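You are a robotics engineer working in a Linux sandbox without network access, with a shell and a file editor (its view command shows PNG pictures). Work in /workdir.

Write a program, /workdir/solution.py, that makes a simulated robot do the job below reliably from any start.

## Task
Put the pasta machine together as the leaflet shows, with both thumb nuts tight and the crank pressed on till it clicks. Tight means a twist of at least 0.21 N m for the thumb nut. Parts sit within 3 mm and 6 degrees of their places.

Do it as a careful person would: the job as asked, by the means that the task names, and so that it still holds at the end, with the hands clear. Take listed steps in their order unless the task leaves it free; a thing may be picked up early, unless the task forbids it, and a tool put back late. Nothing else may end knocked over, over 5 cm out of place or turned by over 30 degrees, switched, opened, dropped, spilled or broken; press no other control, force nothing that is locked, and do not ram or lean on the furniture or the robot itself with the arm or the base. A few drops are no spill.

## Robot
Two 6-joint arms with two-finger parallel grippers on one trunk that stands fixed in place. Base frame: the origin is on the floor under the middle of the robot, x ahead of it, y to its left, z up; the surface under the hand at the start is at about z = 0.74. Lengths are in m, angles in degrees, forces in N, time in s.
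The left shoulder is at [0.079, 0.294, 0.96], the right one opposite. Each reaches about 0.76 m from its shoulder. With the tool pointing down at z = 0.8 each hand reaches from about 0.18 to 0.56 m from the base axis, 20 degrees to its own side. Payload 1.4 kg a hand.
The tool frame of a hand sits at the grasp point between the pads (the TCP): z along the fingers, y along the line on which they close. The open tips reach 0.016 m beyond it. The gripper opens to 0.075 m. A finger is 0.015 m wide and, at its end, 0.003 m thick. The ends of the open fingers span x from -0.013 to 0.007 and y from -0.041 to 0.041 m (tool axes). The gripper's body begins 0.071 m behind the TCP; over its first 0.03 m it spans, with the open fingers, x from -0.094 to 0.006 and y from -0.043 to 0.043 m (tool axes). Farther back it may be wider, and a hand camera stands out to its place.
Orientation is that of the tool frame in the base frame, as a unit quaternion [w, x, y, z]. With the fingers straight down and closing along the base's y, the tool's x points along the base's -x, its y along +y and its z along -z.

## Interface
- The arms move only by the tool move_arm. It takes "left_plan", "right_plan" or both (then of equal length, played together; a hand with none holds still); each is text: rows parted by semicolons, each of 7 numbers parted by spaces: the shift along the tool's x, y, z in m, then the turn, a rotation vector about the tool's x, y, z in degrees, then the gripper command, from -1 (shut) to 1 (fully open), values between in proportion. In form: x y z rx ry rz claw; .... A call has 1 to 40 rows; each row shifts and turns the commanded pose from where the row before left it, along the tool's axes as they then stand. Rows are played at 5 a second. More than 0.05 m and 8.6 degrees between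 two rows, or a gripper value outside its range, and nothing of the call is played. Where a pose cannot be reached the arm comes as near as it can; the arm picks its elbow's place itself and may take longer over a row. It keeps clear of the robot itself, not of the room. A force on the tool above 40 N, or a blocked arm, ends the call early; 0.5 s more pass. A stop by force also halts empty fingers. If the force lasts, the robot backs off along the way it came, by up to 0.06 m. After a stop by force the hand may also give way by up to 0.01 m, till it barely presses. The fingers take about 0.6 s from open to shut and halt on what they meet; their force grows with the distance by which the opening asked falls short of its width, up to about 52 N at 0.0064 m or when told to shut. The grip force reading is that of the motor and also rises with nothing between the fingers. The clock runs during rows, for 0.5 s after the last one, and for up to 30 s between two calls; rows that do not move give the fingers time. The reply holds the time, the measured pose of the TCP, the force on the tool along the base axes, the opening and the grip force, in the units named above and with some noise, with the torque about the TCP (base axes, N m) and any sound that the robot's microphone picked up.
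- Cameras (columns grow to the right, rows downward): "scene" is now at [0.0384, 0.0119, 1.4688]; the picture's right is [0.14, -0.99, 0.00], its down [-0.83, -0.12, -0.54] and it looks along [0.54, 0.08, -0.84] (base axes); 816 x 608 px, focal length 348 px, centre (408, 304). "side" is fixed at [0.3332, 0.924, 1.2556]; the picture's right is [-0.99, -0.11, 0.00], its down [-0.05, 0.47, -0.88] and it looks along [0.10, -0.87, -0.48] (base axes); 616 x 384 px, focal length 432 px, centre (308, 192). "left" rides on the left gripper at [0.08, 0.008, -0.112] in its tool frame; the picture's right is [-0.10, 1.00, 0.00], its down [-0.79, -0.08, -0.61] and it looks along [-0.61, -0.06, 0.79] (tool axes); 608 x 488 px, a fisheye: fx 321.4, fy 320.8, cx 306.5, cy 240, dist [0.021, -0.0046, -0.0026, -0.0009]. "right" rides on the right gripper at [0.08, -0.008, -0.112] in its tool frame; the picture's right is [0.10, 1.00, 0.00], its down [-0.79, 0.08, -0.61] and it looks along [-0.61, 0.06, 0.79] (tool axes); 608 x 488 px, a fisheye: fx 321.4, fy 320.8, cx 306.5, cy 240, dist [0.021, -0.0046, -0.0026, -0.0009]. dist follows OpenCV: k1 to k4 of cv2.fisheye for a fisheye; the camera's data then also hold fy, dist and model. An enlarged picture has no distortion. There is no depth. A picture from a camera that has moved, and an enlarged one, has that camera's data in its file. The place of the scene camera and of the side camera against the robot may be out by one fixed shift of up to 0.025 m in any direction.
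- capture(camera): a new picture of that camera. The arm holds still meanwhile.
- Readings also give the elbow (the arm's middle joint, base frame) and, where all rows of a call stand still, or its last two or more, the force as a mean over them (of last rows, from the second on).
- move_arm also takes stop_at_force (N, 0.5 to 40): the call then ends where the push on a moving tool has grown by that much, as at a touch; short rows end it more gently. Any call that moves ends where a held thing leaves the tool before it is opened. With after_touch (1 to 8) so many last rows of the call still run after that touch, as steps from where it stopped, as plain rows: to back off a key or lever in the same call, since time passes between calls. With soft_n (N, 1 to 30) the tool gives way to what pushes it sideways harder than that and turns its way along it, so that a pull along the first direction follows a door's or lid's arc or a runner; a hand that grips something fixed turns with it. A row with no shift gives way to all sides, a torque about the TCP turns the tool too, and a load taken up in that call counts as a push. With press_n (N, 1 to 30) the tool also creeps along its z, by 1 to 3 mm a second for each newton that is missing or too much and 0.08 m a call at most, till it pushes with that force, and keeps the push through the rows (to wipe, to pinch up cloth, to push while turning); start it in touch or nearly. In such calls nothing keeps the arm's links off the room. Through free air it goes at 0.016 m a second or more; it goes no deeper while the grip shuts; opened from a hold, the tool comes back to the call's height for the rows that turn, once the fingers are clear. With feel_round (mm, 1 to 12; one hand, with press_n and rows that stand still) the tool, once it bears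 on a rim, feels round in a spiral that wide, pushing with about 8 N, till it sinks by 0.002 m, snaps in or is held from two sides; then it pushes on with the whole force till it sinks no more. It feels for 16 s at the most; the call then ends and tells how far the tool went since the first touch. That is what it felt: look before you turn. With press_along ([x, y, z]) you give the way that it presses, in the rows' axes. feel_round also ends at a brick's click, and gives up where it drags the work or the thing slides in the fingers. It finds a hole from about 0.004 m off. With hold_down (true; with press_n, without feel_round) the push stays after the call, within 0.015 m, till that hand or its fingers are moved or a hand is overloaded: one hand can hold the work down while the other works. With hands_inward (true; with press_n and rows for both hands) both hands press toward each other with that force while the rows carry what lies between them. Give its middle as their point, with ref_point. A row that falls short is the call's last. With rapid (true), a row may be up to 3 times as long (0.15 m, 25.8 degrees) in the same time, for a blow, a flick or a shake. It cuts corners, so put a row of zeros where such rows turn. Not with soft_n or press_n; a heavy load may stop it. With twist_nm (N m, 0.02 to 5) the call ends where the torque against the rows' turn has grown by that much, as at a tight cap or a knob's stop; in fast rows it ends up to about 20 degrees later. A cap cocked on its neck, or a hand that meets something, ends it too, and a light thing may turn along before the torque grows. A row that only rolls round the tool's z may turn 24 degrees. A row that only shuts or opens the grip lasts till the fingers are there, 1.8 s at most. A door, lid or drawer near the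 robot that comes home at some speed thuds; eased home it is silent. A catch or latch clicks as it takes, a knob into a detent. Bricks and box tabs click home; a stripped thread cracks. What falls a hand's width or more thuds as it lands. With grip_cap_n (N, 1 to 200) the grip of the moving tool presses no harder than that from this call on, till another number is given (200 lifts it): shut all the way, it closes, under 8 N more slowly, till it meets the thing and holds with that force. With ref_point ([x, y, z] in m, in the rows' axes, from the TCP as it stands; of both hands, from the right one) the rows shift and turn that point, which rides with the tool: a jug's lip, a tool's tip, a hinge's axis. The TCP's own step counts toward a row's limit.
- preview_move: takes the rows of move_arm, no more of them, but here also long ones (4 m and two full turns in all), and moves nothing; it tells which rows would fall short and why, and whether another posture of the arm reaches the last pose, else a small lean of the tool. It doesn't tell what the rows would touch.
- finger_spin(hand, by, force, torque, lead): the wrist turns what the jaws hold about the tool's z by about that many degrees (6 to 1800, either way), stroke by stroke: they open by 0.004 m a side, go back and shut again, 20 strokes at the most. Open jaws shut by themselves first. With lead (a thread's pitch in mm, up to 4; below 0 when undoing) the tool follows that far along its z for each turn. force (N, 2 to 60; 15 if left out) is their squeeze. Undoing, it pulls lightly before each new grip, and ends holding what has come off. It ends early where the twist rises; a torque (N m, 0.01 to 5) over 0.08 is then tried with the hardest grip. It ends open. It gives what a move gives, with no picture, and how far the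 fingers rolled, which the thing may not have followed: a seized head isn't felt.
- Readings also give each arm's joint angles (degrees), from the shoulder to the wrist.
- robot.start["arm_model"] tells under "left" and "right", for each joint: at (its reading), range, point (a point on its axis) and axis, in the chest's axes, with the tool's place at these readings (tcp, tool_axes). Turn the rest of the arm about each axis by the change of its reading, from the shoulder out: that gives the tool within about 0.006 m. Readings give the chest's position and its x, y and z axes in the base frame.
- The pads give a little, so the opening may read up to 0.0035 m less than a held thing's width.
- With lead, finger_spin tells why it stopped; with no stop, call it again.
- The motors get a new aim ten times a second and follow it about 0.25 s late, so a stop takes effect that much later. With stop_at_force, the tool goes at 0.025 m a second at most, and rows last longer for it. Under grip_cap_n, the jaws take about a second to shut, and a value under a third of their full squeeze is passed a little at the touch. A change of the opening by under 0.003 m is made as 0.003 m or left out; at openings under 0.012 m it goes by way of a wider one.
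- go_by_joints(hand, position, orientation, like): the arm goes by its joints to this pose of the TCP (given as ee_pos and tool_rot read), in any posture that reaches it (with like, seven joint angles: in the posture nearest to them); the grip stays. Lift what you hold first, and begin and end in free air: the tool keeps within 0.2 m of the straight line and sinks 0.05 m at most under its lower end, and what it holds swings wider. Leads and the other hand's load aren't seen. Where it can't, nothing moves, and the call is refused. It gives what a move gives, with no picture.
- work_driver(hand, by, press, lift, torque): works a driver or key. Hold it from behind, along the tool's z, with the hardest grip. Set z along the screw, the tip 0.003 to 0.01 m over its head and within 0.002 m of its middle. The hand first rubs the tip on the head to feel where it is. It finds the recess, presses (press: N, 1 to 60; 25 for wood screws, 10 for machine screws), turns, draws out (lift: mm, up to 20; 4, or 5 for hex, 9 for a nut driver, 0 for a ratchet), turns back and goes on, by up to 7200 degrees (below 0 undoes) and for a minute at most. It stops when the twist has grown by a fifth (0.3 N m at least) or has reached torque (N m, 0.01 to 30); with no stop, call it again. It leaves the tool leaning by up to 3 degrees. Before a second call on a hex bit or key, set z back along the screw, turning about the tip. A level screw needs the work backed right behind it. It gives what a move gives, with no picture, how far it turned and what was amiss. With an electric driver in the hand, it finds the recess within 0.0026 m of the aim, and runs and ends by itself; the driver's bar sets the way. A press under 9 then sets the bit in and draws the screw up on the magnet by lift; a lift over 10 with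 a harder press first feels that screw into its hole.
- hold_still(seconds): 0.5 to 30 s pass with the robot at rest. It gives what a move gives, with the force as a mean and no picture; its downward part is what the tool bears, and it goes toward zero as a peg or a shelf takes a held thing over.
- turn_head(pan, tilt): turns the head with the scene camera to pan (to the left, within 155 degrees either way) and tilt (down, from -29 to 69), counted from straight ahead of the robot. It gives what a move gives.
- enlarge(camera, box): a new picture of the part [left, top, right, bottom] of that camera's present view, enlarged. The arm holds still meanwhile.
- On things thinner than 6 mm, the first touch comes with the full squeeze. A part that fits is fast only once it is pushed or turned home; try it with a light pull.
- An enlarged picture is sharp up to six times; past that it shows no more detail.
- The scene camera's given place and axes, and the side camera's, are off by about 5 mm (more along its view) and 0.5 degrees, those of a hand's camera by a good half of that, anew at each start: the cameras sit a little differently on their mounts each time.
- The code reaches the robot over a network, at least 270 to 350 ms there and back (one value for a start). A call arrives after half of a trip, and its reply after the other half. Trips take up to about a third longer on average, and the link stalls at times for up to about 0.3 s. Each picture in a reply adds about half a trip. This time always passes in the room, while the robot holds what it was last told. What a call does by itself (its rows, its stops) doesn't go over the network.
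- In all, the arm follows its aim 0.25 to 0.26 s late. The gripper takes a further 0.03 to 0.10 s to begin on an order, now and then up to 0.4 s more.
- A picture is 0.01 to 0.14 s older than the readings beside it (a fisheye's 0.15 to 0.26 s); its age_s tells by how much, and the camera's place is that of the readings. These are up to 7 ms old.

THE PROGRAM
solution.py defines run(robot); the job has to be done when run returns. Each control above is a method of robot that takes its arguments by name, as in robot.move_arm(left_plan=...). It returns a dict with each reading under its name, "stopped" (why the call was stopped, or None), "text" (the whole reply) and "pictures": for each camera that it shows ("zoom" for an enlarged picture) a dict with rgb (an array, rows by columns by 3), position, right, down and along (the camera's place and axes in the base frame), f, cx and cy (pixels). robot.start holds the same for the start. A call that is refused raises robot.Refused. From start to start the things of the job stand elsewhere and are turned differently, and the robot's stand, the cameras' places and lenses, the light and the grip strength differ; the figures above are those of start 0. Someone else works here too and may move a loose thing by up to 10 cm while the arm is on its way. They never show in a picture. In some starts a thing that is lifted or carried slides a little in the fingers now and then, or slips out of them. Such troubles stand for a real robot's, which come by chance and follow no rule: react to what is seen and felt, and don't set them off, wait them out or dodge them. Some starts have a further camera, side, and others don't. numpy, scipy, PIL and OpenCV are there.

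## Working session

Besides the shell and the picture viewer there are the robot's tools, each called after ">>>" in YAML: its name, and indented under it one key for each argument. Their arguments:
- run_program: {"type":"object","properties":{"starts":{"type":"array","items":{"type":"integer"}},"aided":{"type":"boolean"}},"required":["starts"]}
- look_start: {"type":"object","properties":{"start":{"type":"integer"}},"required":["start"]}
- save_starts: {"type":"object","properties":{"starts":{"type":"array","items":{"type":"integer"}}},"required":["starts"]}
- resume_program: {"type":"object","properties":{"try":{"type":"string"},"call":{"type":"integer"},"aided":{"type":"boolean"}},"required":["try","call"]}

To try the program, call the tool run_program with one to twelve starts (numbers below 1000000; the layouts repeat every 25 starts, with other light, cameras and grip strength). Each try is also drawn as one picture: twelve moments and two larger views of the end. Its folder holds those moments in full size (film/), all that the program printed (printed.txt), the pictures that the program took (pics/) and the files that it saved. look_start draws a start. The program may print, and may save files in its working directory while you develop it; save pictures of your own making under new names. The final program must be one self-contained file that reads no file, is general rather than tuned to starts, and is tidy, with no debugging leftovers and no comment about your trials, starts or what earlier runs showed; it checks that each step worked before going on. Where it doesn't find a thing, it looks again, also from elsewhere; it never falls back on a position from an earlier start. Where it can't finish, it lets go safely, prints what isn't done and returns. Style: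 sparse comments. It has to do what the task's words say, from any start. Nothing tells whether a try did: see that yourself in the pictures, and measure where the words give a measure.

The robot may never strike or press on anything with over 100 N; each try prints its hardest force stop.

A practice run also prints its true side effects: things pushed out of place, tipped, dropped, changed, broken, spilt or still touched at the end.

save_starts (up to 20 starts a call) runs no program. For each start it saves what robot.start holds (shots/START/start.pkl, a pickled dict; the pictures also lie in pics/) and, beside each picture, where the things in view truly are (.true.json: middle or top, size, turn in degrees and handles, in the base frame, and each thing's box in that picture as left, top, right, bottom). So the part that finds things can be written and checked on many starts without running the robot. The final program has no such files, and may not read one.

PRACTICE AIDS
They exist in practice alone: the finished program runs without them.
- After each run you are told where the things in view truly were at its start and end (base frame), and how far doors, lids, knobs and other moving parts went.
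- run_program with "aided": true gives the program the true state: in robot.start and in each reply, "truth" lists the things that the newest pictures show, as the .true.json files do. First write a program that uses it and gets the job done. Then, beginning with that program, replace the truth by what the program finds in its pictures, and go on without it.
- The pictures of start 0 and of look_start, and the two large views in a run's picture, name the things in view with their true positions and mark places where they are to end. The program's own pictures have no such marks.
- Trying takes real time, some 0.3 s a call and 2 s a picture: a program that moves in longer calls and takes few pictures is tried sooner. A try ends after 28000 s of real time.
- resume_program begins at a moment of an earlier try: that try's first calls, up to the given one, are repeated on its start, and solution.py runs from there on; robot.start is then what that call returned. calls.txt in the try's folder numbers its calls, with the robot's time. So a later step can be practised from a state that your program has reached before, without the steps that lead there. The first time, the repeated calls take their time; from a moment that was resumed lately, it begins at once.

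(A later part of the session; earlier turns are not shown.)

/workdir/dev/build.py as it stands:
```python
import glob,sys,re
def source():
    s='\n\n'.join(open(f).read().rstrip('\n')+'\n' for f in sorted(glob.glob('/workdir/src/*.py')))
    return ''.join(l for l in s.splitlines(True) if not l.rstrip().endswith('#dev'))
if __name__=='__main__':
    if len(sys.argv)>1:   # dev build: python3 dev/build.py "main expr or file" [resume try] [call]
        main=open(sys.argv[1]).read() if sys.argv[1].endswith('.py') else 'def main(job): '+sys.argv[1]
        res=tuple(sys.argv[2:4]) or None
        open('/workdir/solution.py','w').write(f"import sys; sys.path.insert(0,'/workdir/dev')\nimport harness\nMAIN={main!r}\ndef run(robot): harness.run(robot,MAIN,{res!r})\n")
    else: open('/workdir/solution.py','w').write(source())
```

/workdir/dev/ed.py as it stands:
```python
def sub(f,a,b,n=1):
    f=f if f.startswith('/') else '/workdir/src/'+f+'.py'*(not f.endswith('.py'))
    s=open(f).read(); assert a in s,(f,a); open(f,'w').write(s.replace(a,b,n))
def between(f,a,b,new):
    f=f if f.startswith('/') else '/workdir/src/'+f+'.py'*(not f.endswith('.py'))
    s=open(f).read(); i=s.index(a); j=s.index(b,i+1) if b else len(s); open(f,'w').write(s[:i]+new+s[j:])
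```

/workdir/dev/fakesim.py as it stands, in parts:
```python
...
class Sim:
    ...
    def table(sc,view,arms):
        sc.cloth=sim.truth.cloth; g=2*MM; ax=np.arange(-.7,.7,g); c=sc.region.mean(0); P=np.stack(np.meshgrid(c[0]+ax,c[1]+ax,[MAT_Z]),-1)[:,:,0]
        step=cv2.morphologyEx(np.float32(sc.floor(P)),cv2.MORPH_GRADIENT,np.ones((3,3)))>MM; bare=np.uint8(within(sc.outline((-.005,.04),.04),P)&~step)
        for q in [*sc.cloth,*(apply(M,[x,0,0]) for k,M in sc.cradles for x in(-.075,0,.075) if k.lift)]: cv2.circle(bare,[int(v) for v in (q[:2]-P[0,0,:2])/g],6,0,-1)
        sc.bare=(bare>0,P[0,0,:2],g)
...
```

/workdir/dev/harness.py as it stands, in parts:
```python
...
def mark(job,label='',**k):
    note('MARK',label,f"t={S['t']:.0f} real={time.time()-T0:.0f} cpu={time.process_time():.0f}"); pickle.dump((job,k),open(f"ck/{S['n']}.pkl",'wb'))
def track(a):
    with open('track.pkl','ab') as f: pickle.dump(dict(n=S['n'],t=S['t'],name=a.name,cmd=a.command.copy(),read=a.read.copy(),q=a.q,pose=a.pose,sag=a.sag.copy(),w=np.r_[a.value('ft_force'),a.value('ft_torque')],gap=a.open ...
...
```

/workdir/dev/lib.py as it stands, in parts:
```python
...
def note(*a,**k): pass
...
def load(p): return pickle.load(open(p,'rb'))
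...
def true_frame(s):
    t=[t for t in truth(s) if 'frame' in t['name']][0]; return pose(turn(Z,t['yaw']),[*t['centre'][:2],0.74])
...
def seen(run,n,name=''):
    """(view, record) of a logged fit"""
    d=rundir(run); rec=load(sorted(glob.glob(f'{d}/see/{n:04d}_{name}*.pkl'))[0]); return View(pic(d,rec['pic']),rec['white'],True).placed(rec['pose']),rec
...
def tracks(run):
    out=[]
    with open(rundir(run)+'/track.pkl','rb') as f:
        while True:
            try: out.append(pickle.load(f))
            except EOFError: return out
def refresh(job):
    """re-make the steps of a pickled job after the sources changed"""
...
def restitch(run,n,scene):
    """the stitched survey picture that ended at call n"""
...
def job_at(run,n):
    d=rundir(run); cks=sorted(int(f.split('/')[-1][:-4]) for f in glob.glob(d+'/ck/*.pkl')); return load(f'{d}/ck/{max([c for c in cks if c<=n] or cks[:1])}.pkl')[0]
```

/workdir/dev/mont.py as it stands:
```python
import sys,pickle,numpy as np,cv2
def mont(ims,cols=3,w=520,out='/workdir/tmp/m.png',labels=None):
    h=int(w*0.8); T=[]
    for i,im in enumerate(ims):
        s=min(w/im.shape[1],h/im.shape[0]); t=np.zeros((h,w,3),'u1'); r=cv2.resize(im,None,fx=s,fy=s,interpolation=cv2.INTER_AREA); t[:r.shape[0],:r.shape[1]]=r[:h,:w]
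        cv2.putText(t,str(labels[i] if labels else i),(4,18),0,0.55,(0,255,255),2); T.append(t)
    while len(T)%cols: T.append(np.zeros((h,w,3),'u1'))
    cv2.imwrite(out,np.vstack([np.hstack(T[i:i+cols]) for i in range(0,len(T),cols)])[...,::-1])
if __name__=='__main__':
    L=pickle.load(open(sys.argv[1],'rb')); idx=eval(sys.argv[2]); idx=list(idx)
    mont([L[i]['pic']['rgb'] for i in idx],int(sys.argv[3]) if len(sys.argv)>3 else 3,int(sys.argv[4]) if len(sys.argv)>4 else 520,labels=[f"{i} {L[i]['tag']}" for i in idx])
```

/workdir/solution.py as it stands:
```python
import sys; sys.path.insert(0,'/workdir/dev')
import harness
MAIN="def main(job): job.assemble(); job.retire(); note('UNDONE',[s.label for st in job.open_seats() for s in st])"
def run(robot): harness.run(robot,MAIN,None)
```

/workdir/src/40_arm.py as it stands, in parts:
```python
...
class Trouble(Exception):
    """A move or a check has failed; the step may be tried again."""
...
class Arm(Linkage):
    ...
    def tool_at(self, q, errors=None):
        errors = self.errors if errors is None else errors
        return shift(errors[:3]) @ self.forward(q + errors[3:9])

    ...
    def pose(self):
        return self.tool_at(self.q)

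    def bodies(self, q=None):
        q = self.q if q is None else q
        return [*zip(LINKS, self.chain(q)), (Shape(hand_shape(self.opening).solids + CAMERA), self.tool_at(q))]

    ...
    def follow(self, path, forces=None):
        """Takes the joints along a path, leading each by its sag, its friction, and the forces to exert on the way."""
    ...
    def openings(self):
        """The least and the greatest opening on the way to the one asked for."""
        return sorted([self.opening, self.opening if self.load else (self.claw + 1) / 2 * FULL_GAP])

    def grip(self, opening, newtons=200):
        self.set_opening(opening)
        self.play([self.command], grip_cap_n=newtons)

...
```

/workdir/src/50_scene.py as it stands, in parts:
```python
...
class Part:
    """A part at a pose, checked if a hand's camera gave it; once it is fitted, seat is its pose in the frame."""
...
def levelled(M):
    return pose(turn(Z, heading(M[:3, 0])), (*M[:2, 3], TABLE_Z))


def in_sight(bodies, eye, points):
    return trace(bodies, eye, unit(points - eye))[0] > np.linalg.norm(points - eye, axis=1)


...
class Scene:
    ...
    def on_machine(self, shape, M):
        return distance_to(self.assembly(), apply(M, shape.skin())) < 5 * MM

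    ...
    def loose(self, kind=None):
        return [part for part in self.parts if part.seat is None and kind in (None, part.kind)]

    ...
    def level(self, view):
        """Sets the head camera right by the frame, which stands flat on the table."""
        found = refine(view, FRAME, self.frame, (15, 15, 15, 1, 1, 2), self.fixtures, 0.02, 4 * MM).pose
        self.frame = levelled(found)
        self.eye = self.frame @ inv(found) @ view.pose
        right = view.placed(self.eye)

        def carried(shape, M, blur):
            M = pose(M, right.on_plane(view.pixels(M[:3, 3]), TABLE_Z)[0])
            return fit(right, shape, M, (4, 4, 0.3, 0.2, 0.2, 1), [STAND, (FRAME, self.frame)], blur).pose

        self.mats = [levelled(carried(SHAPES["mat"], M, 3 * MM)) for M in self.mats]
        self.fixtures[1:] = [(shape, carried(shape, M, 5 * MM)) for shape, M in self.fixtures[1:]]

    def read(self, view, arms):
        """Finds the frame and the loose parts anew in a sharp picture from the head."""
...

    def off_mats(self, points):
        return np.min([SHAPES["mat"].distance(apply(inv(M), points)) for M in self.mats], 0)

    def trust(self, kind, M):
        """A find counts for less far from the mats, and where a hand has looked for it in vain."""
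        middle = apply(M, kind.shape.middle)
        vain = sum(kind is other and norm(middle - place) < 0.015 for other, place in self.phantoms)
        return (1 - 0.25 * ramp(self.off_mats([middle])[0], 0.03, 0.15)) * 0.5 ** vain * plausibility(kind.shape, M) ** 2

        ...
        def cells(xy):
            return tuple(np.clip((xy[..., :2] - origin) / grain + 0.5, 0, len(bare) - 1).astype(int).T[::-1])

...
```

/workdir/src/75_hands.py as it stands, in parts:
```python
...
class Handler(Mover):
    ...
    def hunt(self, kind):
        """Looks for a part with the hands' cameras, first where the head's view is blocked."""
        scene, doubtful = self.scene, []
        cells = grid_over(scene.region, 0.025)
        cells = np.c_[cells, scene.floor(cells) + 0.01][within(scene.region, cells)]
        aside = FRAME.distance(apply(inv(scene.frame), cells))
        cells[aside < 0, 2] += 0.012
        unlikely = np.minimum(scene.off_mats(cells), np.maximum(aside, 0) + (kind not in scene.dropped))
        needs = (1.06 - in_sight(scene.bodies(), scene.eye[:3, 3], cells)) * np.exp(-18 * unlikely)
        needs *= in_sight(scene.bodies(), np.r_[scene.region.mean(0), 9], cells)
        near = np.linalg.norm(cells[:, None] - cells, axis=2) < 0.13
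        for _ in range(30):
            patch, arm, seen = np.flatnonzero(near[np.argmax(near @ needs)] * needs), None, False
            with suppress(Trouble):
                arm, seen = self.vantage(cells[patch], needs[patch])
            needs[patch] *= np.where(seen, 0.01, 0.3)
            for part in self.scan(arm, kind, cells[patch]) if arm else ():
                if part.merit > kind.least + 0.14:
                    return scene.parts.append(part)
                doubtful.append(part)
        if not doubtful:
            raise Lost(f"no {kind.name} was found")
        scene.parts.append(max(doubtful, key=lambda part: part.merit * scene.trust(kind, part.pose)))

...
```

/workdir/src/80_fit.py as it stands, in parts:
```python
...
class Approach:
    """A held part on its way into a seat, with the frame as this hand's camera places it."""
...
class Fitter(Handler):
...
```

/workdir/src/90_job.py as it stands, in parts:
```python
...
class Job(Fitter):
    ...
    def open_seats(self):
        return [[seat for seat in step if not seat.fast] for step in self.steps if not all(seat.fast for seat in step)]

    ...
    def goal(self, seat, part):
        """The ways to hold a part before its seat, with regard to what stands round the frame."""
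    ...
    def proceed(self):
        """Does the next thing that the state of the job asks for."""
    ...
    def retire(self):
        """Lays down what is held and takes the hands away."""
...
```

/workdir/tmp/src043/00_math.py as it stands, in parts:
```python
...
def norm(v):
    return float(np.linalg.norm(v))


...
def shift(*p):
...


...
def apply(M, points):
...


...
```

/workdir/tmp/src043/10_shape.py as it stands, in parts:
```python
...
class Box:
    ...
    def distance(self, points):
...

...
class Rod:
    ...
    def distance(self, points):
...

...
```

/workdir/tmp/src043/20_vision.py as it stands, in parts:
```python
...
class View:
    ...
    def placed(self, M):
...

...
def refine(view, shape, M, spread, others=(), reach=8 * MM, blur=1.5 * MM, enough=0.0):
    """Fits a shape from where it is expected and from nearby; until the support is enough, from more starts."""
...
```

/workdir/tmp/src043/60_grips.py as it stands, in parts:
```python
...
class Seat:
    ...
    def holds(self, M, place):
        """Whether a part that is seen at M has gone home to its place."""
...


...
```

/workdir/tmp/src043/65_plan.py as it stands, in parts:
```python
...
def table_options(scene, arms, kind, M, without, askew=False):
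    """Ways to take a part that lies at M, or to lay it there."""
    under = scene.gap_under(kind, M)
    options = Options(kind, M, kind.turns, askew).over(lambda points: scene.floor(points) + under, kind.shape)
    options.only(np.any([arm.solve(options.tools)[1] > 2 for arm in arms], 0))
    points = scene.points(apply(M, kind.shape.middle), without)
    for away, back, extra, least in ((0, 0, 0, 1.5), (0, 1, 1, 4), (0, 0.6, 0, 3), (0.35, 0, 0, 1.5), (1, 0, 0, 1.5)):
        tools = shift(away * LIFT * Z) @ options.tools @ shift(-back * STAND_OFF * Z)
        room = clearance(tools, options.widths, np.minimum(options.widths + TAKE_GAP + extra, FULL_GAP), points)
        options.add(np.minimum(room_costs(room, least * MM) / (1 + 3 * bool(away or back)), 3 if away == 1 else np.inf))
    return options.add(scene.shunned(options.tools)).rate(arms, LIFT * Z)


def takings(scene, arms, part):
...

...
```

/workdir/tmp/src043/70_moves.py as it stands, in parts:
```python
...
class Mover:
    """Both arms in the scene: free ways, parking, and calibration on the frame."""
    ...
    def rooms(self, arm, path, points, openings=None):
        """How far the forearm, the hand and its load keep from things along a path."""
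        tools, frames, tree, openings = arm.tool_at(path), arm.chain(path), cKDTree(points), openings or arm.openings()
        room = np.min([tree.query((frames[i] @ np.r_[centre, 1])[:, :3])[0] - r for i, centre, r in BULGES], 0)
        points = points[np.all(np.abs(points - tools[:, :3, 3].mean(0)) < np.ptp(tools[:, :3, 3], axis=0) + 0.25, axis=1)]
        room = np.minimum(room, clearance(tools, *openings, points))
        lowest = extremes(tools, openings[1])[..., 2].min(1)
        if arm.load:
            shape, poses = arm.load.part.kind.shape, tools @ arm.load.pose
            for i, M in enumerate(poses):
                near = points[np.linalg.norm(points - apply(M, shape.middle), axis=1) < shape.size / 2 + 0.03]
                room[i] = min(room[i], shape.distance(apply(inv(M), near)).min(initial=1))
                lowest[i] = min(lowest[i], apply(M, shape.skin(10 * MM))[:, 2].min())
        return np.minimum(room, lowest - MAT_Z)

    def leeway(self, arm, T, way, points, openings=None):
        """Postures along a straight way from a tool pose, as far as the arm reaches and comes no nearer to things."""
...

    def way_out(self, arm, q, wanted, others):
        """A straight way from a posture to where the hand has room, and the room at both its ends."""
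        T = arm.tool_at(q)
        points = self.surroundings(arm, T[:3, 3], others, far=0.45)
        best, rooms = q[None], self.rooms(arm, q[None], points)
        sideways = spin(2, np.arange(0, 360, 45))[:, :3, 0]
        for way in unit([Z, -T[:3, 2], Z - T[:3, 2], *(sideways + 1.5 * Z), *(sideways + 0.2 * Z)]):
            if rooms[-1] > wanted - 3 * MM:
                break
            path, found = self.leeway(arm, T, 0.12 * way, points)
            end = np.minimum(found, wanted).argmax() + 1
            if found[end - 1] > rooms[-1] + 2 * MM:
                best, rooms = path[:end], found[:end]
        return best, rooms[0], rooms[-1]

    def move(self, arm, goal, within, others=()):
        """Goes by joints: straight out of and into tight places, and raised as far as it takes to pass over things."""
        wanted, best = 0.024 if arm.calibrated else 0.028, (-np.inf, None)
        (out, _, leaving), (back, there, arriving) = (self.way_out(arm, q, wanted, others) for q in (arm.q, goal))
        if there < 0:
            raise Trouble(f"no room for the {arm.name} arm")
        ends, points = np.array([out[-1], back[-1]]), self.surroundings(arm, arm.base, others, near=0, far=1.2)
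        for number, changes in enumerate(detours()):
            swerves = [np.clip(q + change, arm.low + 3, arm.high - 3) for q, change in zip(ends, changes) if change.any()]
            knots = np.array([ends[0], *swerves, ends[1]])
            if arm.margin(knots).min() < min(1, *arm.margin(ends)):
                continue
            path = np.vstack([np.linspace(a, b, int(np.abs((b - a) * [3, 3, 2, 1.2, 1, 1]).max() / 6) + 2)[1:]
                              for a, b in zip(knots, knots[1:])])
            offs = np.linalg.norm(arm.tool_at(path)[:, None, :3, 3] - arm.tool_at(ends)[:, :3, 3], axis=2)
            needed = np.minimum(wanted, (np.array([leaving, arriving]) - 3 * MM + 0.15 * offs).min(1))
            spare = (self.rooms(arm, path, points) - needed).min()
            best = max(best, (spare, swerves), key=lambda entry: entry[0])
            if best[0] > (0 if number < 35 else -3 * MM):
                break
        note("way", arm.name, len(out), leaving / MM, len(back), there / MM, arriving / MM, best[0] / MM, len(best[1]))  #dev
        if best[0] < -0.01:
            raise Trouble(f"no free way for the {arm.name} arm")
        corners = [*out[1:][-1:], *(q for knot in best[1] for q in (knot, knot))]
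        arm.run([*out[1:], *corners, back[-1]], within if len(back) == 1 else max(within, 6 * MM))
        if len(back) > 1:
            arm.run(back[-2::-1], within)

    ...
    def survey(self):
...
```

```bash
cd /workdir; cat > /tmp/e.py <<'E'
from ed import *
sub('40_arm','''        """The least and the greatest opening on the way to the one asked for."""
        return sorted([self.opening, self.opening if self.load else (self.claw + 1) / 2 * FULL_GAP])
''','''        """The present opening, and the one asked for."""
        return self.opening, self.opening if self.load else (self.claw + 1) / 2 * FULL_GAP
''')
sub('70_moves','cKDTree(points), openings or arm.openings()','cKDTree(points), sorted(openings or arm.openings())')
sub('70_moves','def way_out(self, arm, q, wanted, others):','def way_out(self, arm, q, wanted, others, openings=None):')
sub('70_moves','best, rooms = q[None], self.rooms(arm, q[None], points)','best, rooms = q[None], self.rooms(arm, q[None], points, openings)')
sub('70_moves','self.leeway(arm, T, 0.12 * way, points)','self.leeway(arm, T, 0.12 * way, points, openings)')
sub('70_moves','''        (out, _, leaving), (back, there, arriving) = (self.way_out(arm, q, wanted, others) for q in (arm.q, goal))
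''','''        out, _, leaving = self.way_out(arm, arm.q, wanted, others)
        back, there, arriving = self.way_out(arm, goal, wanted, others, arm.openings()[1:] * 2)
''')
sub('65_plan','3 if away == 1 else np.inf','3 if away else np.inf')
sub('50_scene','''        """Sets the head camera right by the frame, which stands flat on the table."""''','''        """Sets the head camera right by the frame, which stands flat on the table, and by the robot's own stand."""''')
sub('50_scene','''        self.frame = levelled(found)
        self.eye = self.frame @ inv(found) @ view.pose
''','''        eye = levelled(found) @ inv(found) @ view.pose
        stand = refine(view.placed(eye), *STAND, (12, 12, 1, 0.2, 0.2, 0.5), (), 0.025, 4 * MM)
        back = shift(-stand.pose[0, 3] * X * (stand.support > 0.5 and stand.length > 20))
        self.frame, self.eye = back @ levelled(found), back @ eye
''')
E
./py /tmp/e.py; grep -n "openings()" src/*.py
cat > /tmp/a.py <<'E'
from lib import *
for d in sorted(glob.glob('/workdir/runs/04[13]_start*')):
    s=int(d.split('start')[1]); cks=sorted(int(f.split('/')[-1][:-4]) for f in glob.glob(d+'/ck/*.pkl'))
    job=load(f'{d}/ck/{cks[1]}.pkl')[0]; sc=job.scene; F=true_frame(s)
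    n=int(sorted(glob.glob(d+'/see/*survey.jpg'))[0].split('/')[-1][:4])
    v=restitch(d,n,sc)
    f=refine(v,*STAND,(12,12,1,.2,.2,.5),(),0.025,4*MM)
    print(d[-13:],((sc.frame-F)[:2,3]*1e3).round(1),'stand',(f.pose[:3,3]*1e3).round(1),round(f.support,2),round(f.length), 'mat near x',round(min(apply(M,SHAPES['mat'].corners)[:,0].min() for M in sc.mats),3))
E
./py /tmp/a.py
```

```text
src/70_moves.py:27:        tools, frames, tree, openings = arm.tool_at(path), arm.chain(path), cKDTree(points), sorted(openings or arm.openings())
src/70_moves.py:76:        back, there, arriving = self.way_out(arm, goal, wanted, others, arm.openings()[1:] * 2)
s/041_start78 [-9.3  3.6] stand [-2.6  4.6  0. ] 0.58 46 mat near x 0.218
s/041_start79 [-4.1 -2.3] stand [-6.7 -1.5 -0.2] 0.74 22 mat near x -0.133
s/041_start82 [-0.4  3.7] stand [-0.7  3.8 -0. ] 0.91 30 mat near x 0.285
s/041_start88 [ 7.2 -1.6] stand [ 8.4 -1.8  0.9] 0.79 37 mat near x 0.202
s/041_start91 [-2.7  2.9] stand [5.1 4.5 0. ] 0.63 42 mat near x 0.232
s/041_start93 [ 5.7 10.9] stand [3.6 1.7 0. ] 0.78 36 mat near x 0.289
s/041_start94 [-8.   0.4] stand [0. 0. 0.] 0.0 0 mat near x 0.377
s/041_start98 [1.7 7.5] stand [ 0.7  4.8 -0. ] 0.88 37 mat near x 0.233
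/043_start100 [2.1 2.8] stand [0. 0. 0.] 0.0 0 mat near x 0.335
/043_start101 [ 3.7 12.6] stand [ 4.2 13.8  0.1] 0.87 44 mat near x 0.239
/043_start102 [-7.2 -5.7] stand [-8.9 -2.2 -0. ] 0.87 32 mat near x 0.275
/043_start106 [ 2.2 10.5] stand [ 2.  11.9  0. ] 0.84 38 mat near x 0.24
/043_start108 [8.5 4.5] stand [0. 0. 0.] 0.0 0 mat near x 0.297
/043_start109 [-2.3 -4.4] stand [-4.  -0.7 -0. ] 0.86 30 mat near x 0.268
/043_start113 [-1.1 -7.7] stand [ 0.2 -8.5  1.2] 0.83 37 mat near x 0.194
/043_start119 [5.  2.7] stand [3.8 4.5 0. ] 0.89 16 mat near x 0.391
```

```bash
cd /workdir; cat > /tmp/e.py <<'E'
from ed import *
sub('50_scene','(stand.support > 0.5 and stand.length > 20)','(stand.support > 0.7 and stand.length > 15)')
E
./py /tmp/e.py
cat > /tmp/a.py <<'E'
from lib import *
job=job_at('043_start113',446); refresh(job); sc=job.scene
for n in (458,462):
    v,rec=seen('043_start113',n,'spot'); sh,M=rec['items'][0]
    for dx in (0,-.003):
        part=Part(KINDS['block'],shift(dx,0,0)@M); sc.parts.append(part)
        print(n,dx,takings(sc,job.arms,part).holds.min()); sc.parts.remove(part)
# recover plans for rollers on the machine
for run,n in (('043_start102',127),('043_start109',97)):
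    job=job_at(run,n); refresh(job); sc=job.scene; job.arms[0].load=job.arms[1].load=None
    v=restitch(run,n,sc); sc.dropped=[KINDS['grooved roller']]; t=time.time()
    sc.read(v,[]); print(time.time()-t,[(p.kind.name,round(p.merit,2),sc.on_machine(*p.body)) for p in sc.loose()])
    for p in sc.loose(KINDS['grooved roller']):
        st=takings(sc,job.arms,p); print(p.middle,st.holds.min(),[(st.holds+job.goal(s,p).holds).min() for s in job.steps[0] if s.kind is p.kind])
E
./py /tmp/a.py; cd dev; python3 fakesim.py "[13,19]" "job.assemble(); job.retire()" | uniq -c
```

```text
458 0 3.7465711506329265
458 -0.003 3.7465711506329265
462 0 6.880379897644515
462 -0.003 8.696256757912268
41.02439546585083 [('guard', np.float64(0.57), np.False_), ('grooved roller', np.float64(0.5), np.False_), ('grooved roller', np.float64(0.48), np.True_), ('feed table', np.float64(0.95), np.False_), ('keeper', np.float64(0.79), np.False_), ('keeper', np.float64(0.66), np.False_), ('drive roller', np.float64(0.54), np.False_), ('smooth roller', np.float64(0.42), np.False_), ('block', np.float64(0.91), np.False_), ('block', np.float64(0.89), np.False_), ('block', np.float64(0.82), np.False_), ('block', np.float64(0.77), np.False_), ('gear', np.float64(0.46), np.False_), ('gear', np.float64(0.46), np.False_), ('gear', np.float64(0.39), np.False_), ('gear', np.float64(0.39), np.False_), ('crank', np.float64(0.41), np.False_), ('nut', np.float64(0.55), np.False_), ('nut', np.float64(0.52), np.False_)]
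[0.6185 0.5398 0.7664] 1.0983812690505146 [np.float64(inf)]
[0.3372 0.2036 0.875 ] 0.00230883663101508 [np.float64(0.4455630383359589)]
72.64474368095398 [('guard', np.float64(0.61), np.False_), ('grooved roller', np.float64(0.54), np.False_), ('grooved roller', np.float64(0.35), np.True_), ('feed table', np.float64(0.66), np.False_), ('keeper', np.float64(0.81), np.False_), ('keeper', np.float64(0.68), np.False_), ('drive roller', np.float64(0.53), np.False_), ('smooth roller', np.float64(0.43), np.False_), ('block', np.float64(0.83), np.False_), ('block', np.float64(0.82), np.False_), ('block', np.float64(0.53), np.False_), ('block', np.float64(0.34), np.False_), ('gear', np.float64(0.46), np.False_), ('gear', np.float64(0.44), np.False_), ('gear', np.float64(0.4), np.False_), ('gear', np.float64(0.39), np.False_), ('crank', np.float64(0.46), np.False_), ('nut', np.float64(0.61), np.False_), ('nut', np.float64(0.3), np.False_)]
[0.5901 0.5839 0.7679] 1.0927507964250753 [np.float64(inf)]
[0.3291 0.2153 0.8835] 0.03512479967288906 [np.float64(0.3893197127218566)]
      1 13 calls 568 simtime 767 cpu 37 fitted 19
      1 19 calls 648 simtime 952 cpu 56 fitted 19
```

```bash
cd /workdir; cat > /tmp/e.py <<'E'
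from ed import *
between('50_scene','    def off_mats(','    def trust(','''    def remoteness(self, kind, points):
        """How far points lie from the mats, or from the frame if such a part has been dropped."""
        places = [(SHAPES["mat"], M) for M in self.mats] + [(FRAME, self.frame)] * (kind in self.dropped)
        return np.min([shape.bound.distance(apply(inv(M), points)) for shape, M in places], 0).clip(0)

''')
sub('50_scene','self.off_mats([middle])[0]','self.remoteness(kind, [middle])[0]')
between('75_hands','        aside = FRAME.distance','        needs *= in_sight','''        cells[FRAME.distance(apply(inv(scene.frame), cells)) < 0, 2] += 0.012
        needs = (1.06 - in_sight(scene.bodies(), scene.eye[:3, 3], cells)) * np.exp(-18 * scene.remoteness(kind, cells))
''')
E
./py /tmp/e.py; grep -n off_mats src/*.py dev/*.py
cat > /tmp/a.py <<'E'
from lib import *
for d in sorted(glob.glob('/workdir/runs/0[34]*_start*')):
    if not os.path.exists(d+'/raw.txt') or not os.path.exists(d+'/track.pkl'): continue
    raw=open(d+'/raw.txt').read().splitlines(); T=None; log=open(d+'/log.txt').read().splitlines()
    for l in raw:
        if 'stopped=' in l and ('left' in l.split('stopped=')[1] or 'slip' in l.split('stopped=')[1] or 'held' in l):
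            n=int(l.split()[0]); T=T or tracks(d); t=[t for t in T if t['n']==n]
            if not t: continue
            t=t[0]; job=job_at(d,n); pl=[x for x in log if ' plan ' in x and int(x.split()[0])<=n][-1:]
            prev=[x for x in log if int(x.split()[0] if x.split() and x.split()[0].isdigit() else 1e9)<n][-1].split()[1:3]
            tk=[x for x in log if ' lifted ' in x and int(x.split()[0])<=n][-1:]; t0=[u for u in T if tk and u['n']<=int(tk[0].split()[0])][-1:] 
            print(d[-12:],n,' '.join(pl[0].split()[2:6]) if pl else '',(apply(inv(job.scene.frame),t['pose'][:3,3])*1e3).round(),prev,'dt',t0 and round(t['t']-t0[0]['t'],1),l.split('stopped=')[1][:40])
E
./py /tmp/a.py
```

```text
Traceback (most recent call last):
  File "/tmp/a.py", line 9, in <module>
    t=t[0]; job=job_at(d,n); pl=[x for x in log if ' plan ' in x and int(x.split()[0])<=n][-1:]
                ~~~~~~^^^^^
  File "/workdir/dev/lib.py", line 108, in job_at
    d=rundir(run); cks=sorted(int(f.split('/')[-1][:-4]) for f in glob.glob(d+'/ck/*.pkl')); return load(f'{d}/ck/{max([c for c in cks if c<=n] or cks[:1])}.pkl')[0]
                                                                                                    ~~~~^^^^^^^^^^^^^^^^^^^^^^^^^^^^^^^^^^^^^^^^^^^^^^^^^^^^^^^^^^
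  File "/workdir/dev/lib.py", line 7, in load
    def load(p): return pickle.load(open(p,'rb'))
                        ~~~~~~~~~~~^^^^^^^^^^^^^^
TypeError: Load.__new__() missing 2 required positional arguments: 'grip' and 'origin'
```

```bash
cd /workdir; sed -i "s#runs/0\[34\]\*_start#runs/04*_start#" /tmp/a.py; ./py /tmp/a.py
```

```text
/040_start50 105  [ 32. -29. 117.] ['pulled', '8'] dt [] stopped in row 3 (left hand): the arm wa
/040_start50 430 back gear side block [-125.   14.  173.] ['way', 'right'] dt 2.9 stopped in row 4 (right hand): the held 
/040_start50 621 crank side keeper [0.70 [-275. -196.  133.] ['way', 'right'] dt 4.1 stopped in row 5 (right hand): the held 
/040_start50 659 crank side keeper [0.67 [-300. -195.  195.] ['way', 'right'] dt 3.4 stopped in row 4 (right hand): the held 
/040_start50 711 crank side keeper [0.67 [-344. -217.   63.] ['gripped', '26.00'] dt 119.2 stopped in row 4 (right hand): the held 
/040_start73 198 upper back roller [0.42 [288. 119.  69.] ['gripped', '30.30'] dt 54.2 stopped in row 4 (left hand): the held t
/041_start79 881 crank [0.55 0.10 0.76] [213. 313.  75.] ['gripped', '20.50'] dt 45.3 stopped in row 1 (left hand): the held t
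/041_start93 967 guard [0.59 0.05 0.81] [ 57. 216. 179.] ['way', 'left'] dt 4.0 stopped in row 1 (left hand): the held t
/041_start94 552 gear side keeper [0.48 [180.  28.  64.] ['way', 'left'] dt 3.2 stopped in row 1 (left hand): the held t
/041_start98 468 gear side keeper [0.50 [286. 156.  61.] ['gripped', '26.10'] dt 38.7 stopped in row 4 (right hand): the held 
/042_start94 552  [180.  28.  59.] ['way', 'left'] dt [] stopped in row 1 (left hand): the held t
043_start102 112 lower front roller [0.56 [ 16. -48. 175.] ['SEE', 'aim'] dt 10.0 stopped in row 2 (left hand): the held t
043_start102 210 lower front roller [0.61 [-328.  202.   82.] ['gripped', '30.20'] dt 47.6 stopped in row 4 (left hand): the held t
043_start109 88 lower front roller [0.53 [ 12. -60. 208.] ['way', 'left'] dt 7.6 stopped in row 26 (left hand): the held 
043_start113 342 back crank side block [314. -76.  78.] ['gripped', '21.00'] dt 38.9 stopped in row 4 (right hand): the held 
```

```bash
cd /workdir; cat > /tmp/e.py <<'E'
from ed import *
sub('75_hands','        for _ in range(30):\n            patch','        for _ in range(20):\n            patch')
E
./py /tmp/e.py
cat > dev/mdrop.py <<'E'
# practice: let parts fall on purpose to exercise the recovery
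import traceback, lib
def main(job):
    rnd=np.random.default_rng(int(os.getcwd().split('start')[-1])); done=set(); state={}
    def drop(arm,how):
        note('DROP',how,arm.load.part.kind.name,apply(inv(job.scene.frame),apply(arm.pose@arm.load.pose,arm.load.part.kind.shape.middle))*1e3)
        arm.grip(arm.opening+.008); arm.grip(0); raise Trouble('let fall')
    line_up,run=Approach.line_up,Arm.run
    def line_up2(s):
        if s.seat.label not in done:
            done.add(s.seat.label); name=s.seat.kind.name
            if rnd.random()<{'gear':.25,'block':.25,'nut':.4,'keeper':.4,'guard':.5,'crank':.5,'feed table':.5}.get(name,.2):
                state['how']=rnd.choice(['mid','mid','end','hover'])
        return line_up(s)
    def run2(arm,path,within=2*MM,tries=3):
        how=state.get('how')
        if how and arm.load:
            knots=np.array([arm.q,*path]); lens=np.linalg.norm(np.diff(arm.tool_at(knots)[:,:3,3],axis=0),axis=1)
            if how=='mid' and lens.sum()>.08:
                state.clear(); i=lens.argmax(); f=rnd.uniform(.2,.9); arm.follow([*path[:i],knots[i]+f*(knots[i+1]-knots[i])]); drop(arm,how)
            if how=='end' and within==1.5*MM: state.clear(); drop(arm,how)
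            if within==1.5*MM: state.clear(); run(arm,path,within,tries); drop(arm,'hover')
        return run(arm,path,within,tries)
    Approach.line_up,Arm.run=line_up2,run2
    survey=Mover.survey
    def survey2(s):
        survey(s); mark(s,'surveyed')
        if s.scene.dropped:
            k=s.scene.dropped[-1]; note('LOOSE',k.name,*[(p.merit,apply(inv(s.scene.frame),p.middle)*1e3,p.pose[2,:3]) for p in s.scene.loose(k)])
    Mover.survey=survey2
    while job.open_seats():
        setbacks,left=0,None
        while job.open_seats() and setbacks<6:
            try: job.proceed()
            except Exception as trouble:
                note('SETBACK',trouble if isinstance(trouble,Trouble) else traceback.format_exc())
                setbacks,job.surveyed=setbacks+(3 if isinstance(trouble,Lost) else 0 if str(trouble)=='let fall' else 1),False
            if left!=sum(map(len,job.open_seats())): setbacks,left=0,sum(map(len,job.open_seats()))
        if job.open_seats():
            note('SKIPPED',[s.label for s in job.open_seats()[0]])
            if any('roller' in s.label for s in job.open_seats()[0]): break
            for s in job.open_seats()[0]: s.fast=True
        if job.open_seats() and all(s.kind.name=='nut' for s in job.open_seats()[0]): pass
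    job.retire(); note('END')
# nuts are only started, not run down
def tighten(s,seat): seat.fast=True
Fitter.tighten=tighten
E
python3 dev/build.py dev/mdrop.py; cat solution.py | head -30
```

```text
import sys; sys.path.insert(0,'/workdir/dev')
import harness
MAIN="# practice: let parts fall on purpose to exercise the recovery\nimport traceback, lib\ndef main(job):\n    rnd=np.random.default_rng(int(os.getcwd().split('start')[-1])); done=set(); state={}\n    def drop(arm,how):\n        note('DROP',how,arm.load.part.kind.name,apply(inv(job.scene.frame),apply(arm.pose@arm.load.pose,arm.load.part.kind.shape.middle))*1e3)\n        arm.grip(arm.opening+.008); arm.grip(0); raise Trouble('let fall')\n    line_up,run=Approach.line_up,Arm.run\n    def line_up2(s):\n        if s.seat.label not in done:\n            done.add(s.seat.label); name=s.seat.kind.name\n            if rnd.random()<{'gear':.25,'block':.25,'nut':.4,'keeper':.4,'guard':.5,'crank':.5,'feed table':.5}.get(name,.2):\n                state['how']=rnd.choice(['mid','mid','end','hover'])\n        return line_up(s)\n    def run2(arm,path,within=2*MM,tries=3):\n        how=state.get('how')\n        if how and arm.load:\n            knots=np.array([arm.q,*path]); lens=np.linalg.norm(np.diff(arm.tool_at(knots)[:,:3,3],axis=0),axis=1)\n            if how=='mid' and lens.sum()>.08:\n                state.clear(); i=lens.argmax(); f=rnd.uniform(.2,.9); arm.follow([*path[:i],knots[i]+f*(knots[i+1]-knots[i])]); drop(arm,how)\n            if how=='end' and within==1.5*MM: state.clear(); drop(arm,how)\n            if within==1.5*MM: state.clear(); run(arm,path,within,tries); drop(arm,'hover')\n        return run(arm,path,within,tries)\n    Approach.line_up,Arm.run=line_up2,run2\n    survey=Mover.survey\n    def survey2(s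):\n        survey(s); mark(s,'surveyed')\n        if s.scene.dropped:\n            k=s.scene.dropped[-1]; note('LOOSE',k.name,*[(p.merit,apply(inv(s.scene.frame),p.middle)*1e3,p.pose[2,:3]) for p in s.scene.loose(k)])\n    Mover.survey=survey2\n    while job.open_seats():\n        setbacks,left=0,None\n        while job.open_seats() and setbacks<6:\n            try: job.proceed()\n            except Exception as trouble:\n                note('SETBACK',trouble if isinstance(trouble,Trouble) else traceback.format_exc())\n                setbacks,job.surveyed=setbacks+(3 if isinstance(trouble,Lost) else 0 if str(trouble)=='let fall' else 1),False\n            if left!=sum(map(len,job.open_seats())): setbacks,left=0,sum(map(len,job.open_seats()))\n        if job.open_seats():\n            note('SKIPPED',[s.label for s in job.open_seats()[0]])\n            if any('roller' in s.label for s in job.open_seats()[0]): break\n            for s in job.open_seats()[0]: s.fast=True\n        if job.open_seats() and all(s.kind.name=='nut' for s in job.open_seats()[0]): pass\n    job.retire(); note('END')\n# nuts are only started, not run down\ndef tighten(s,seat): seat.fast=True\nFitter.tighten=tighten\n"
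def run(robot): harness.run(robot,MAIN,None)
```

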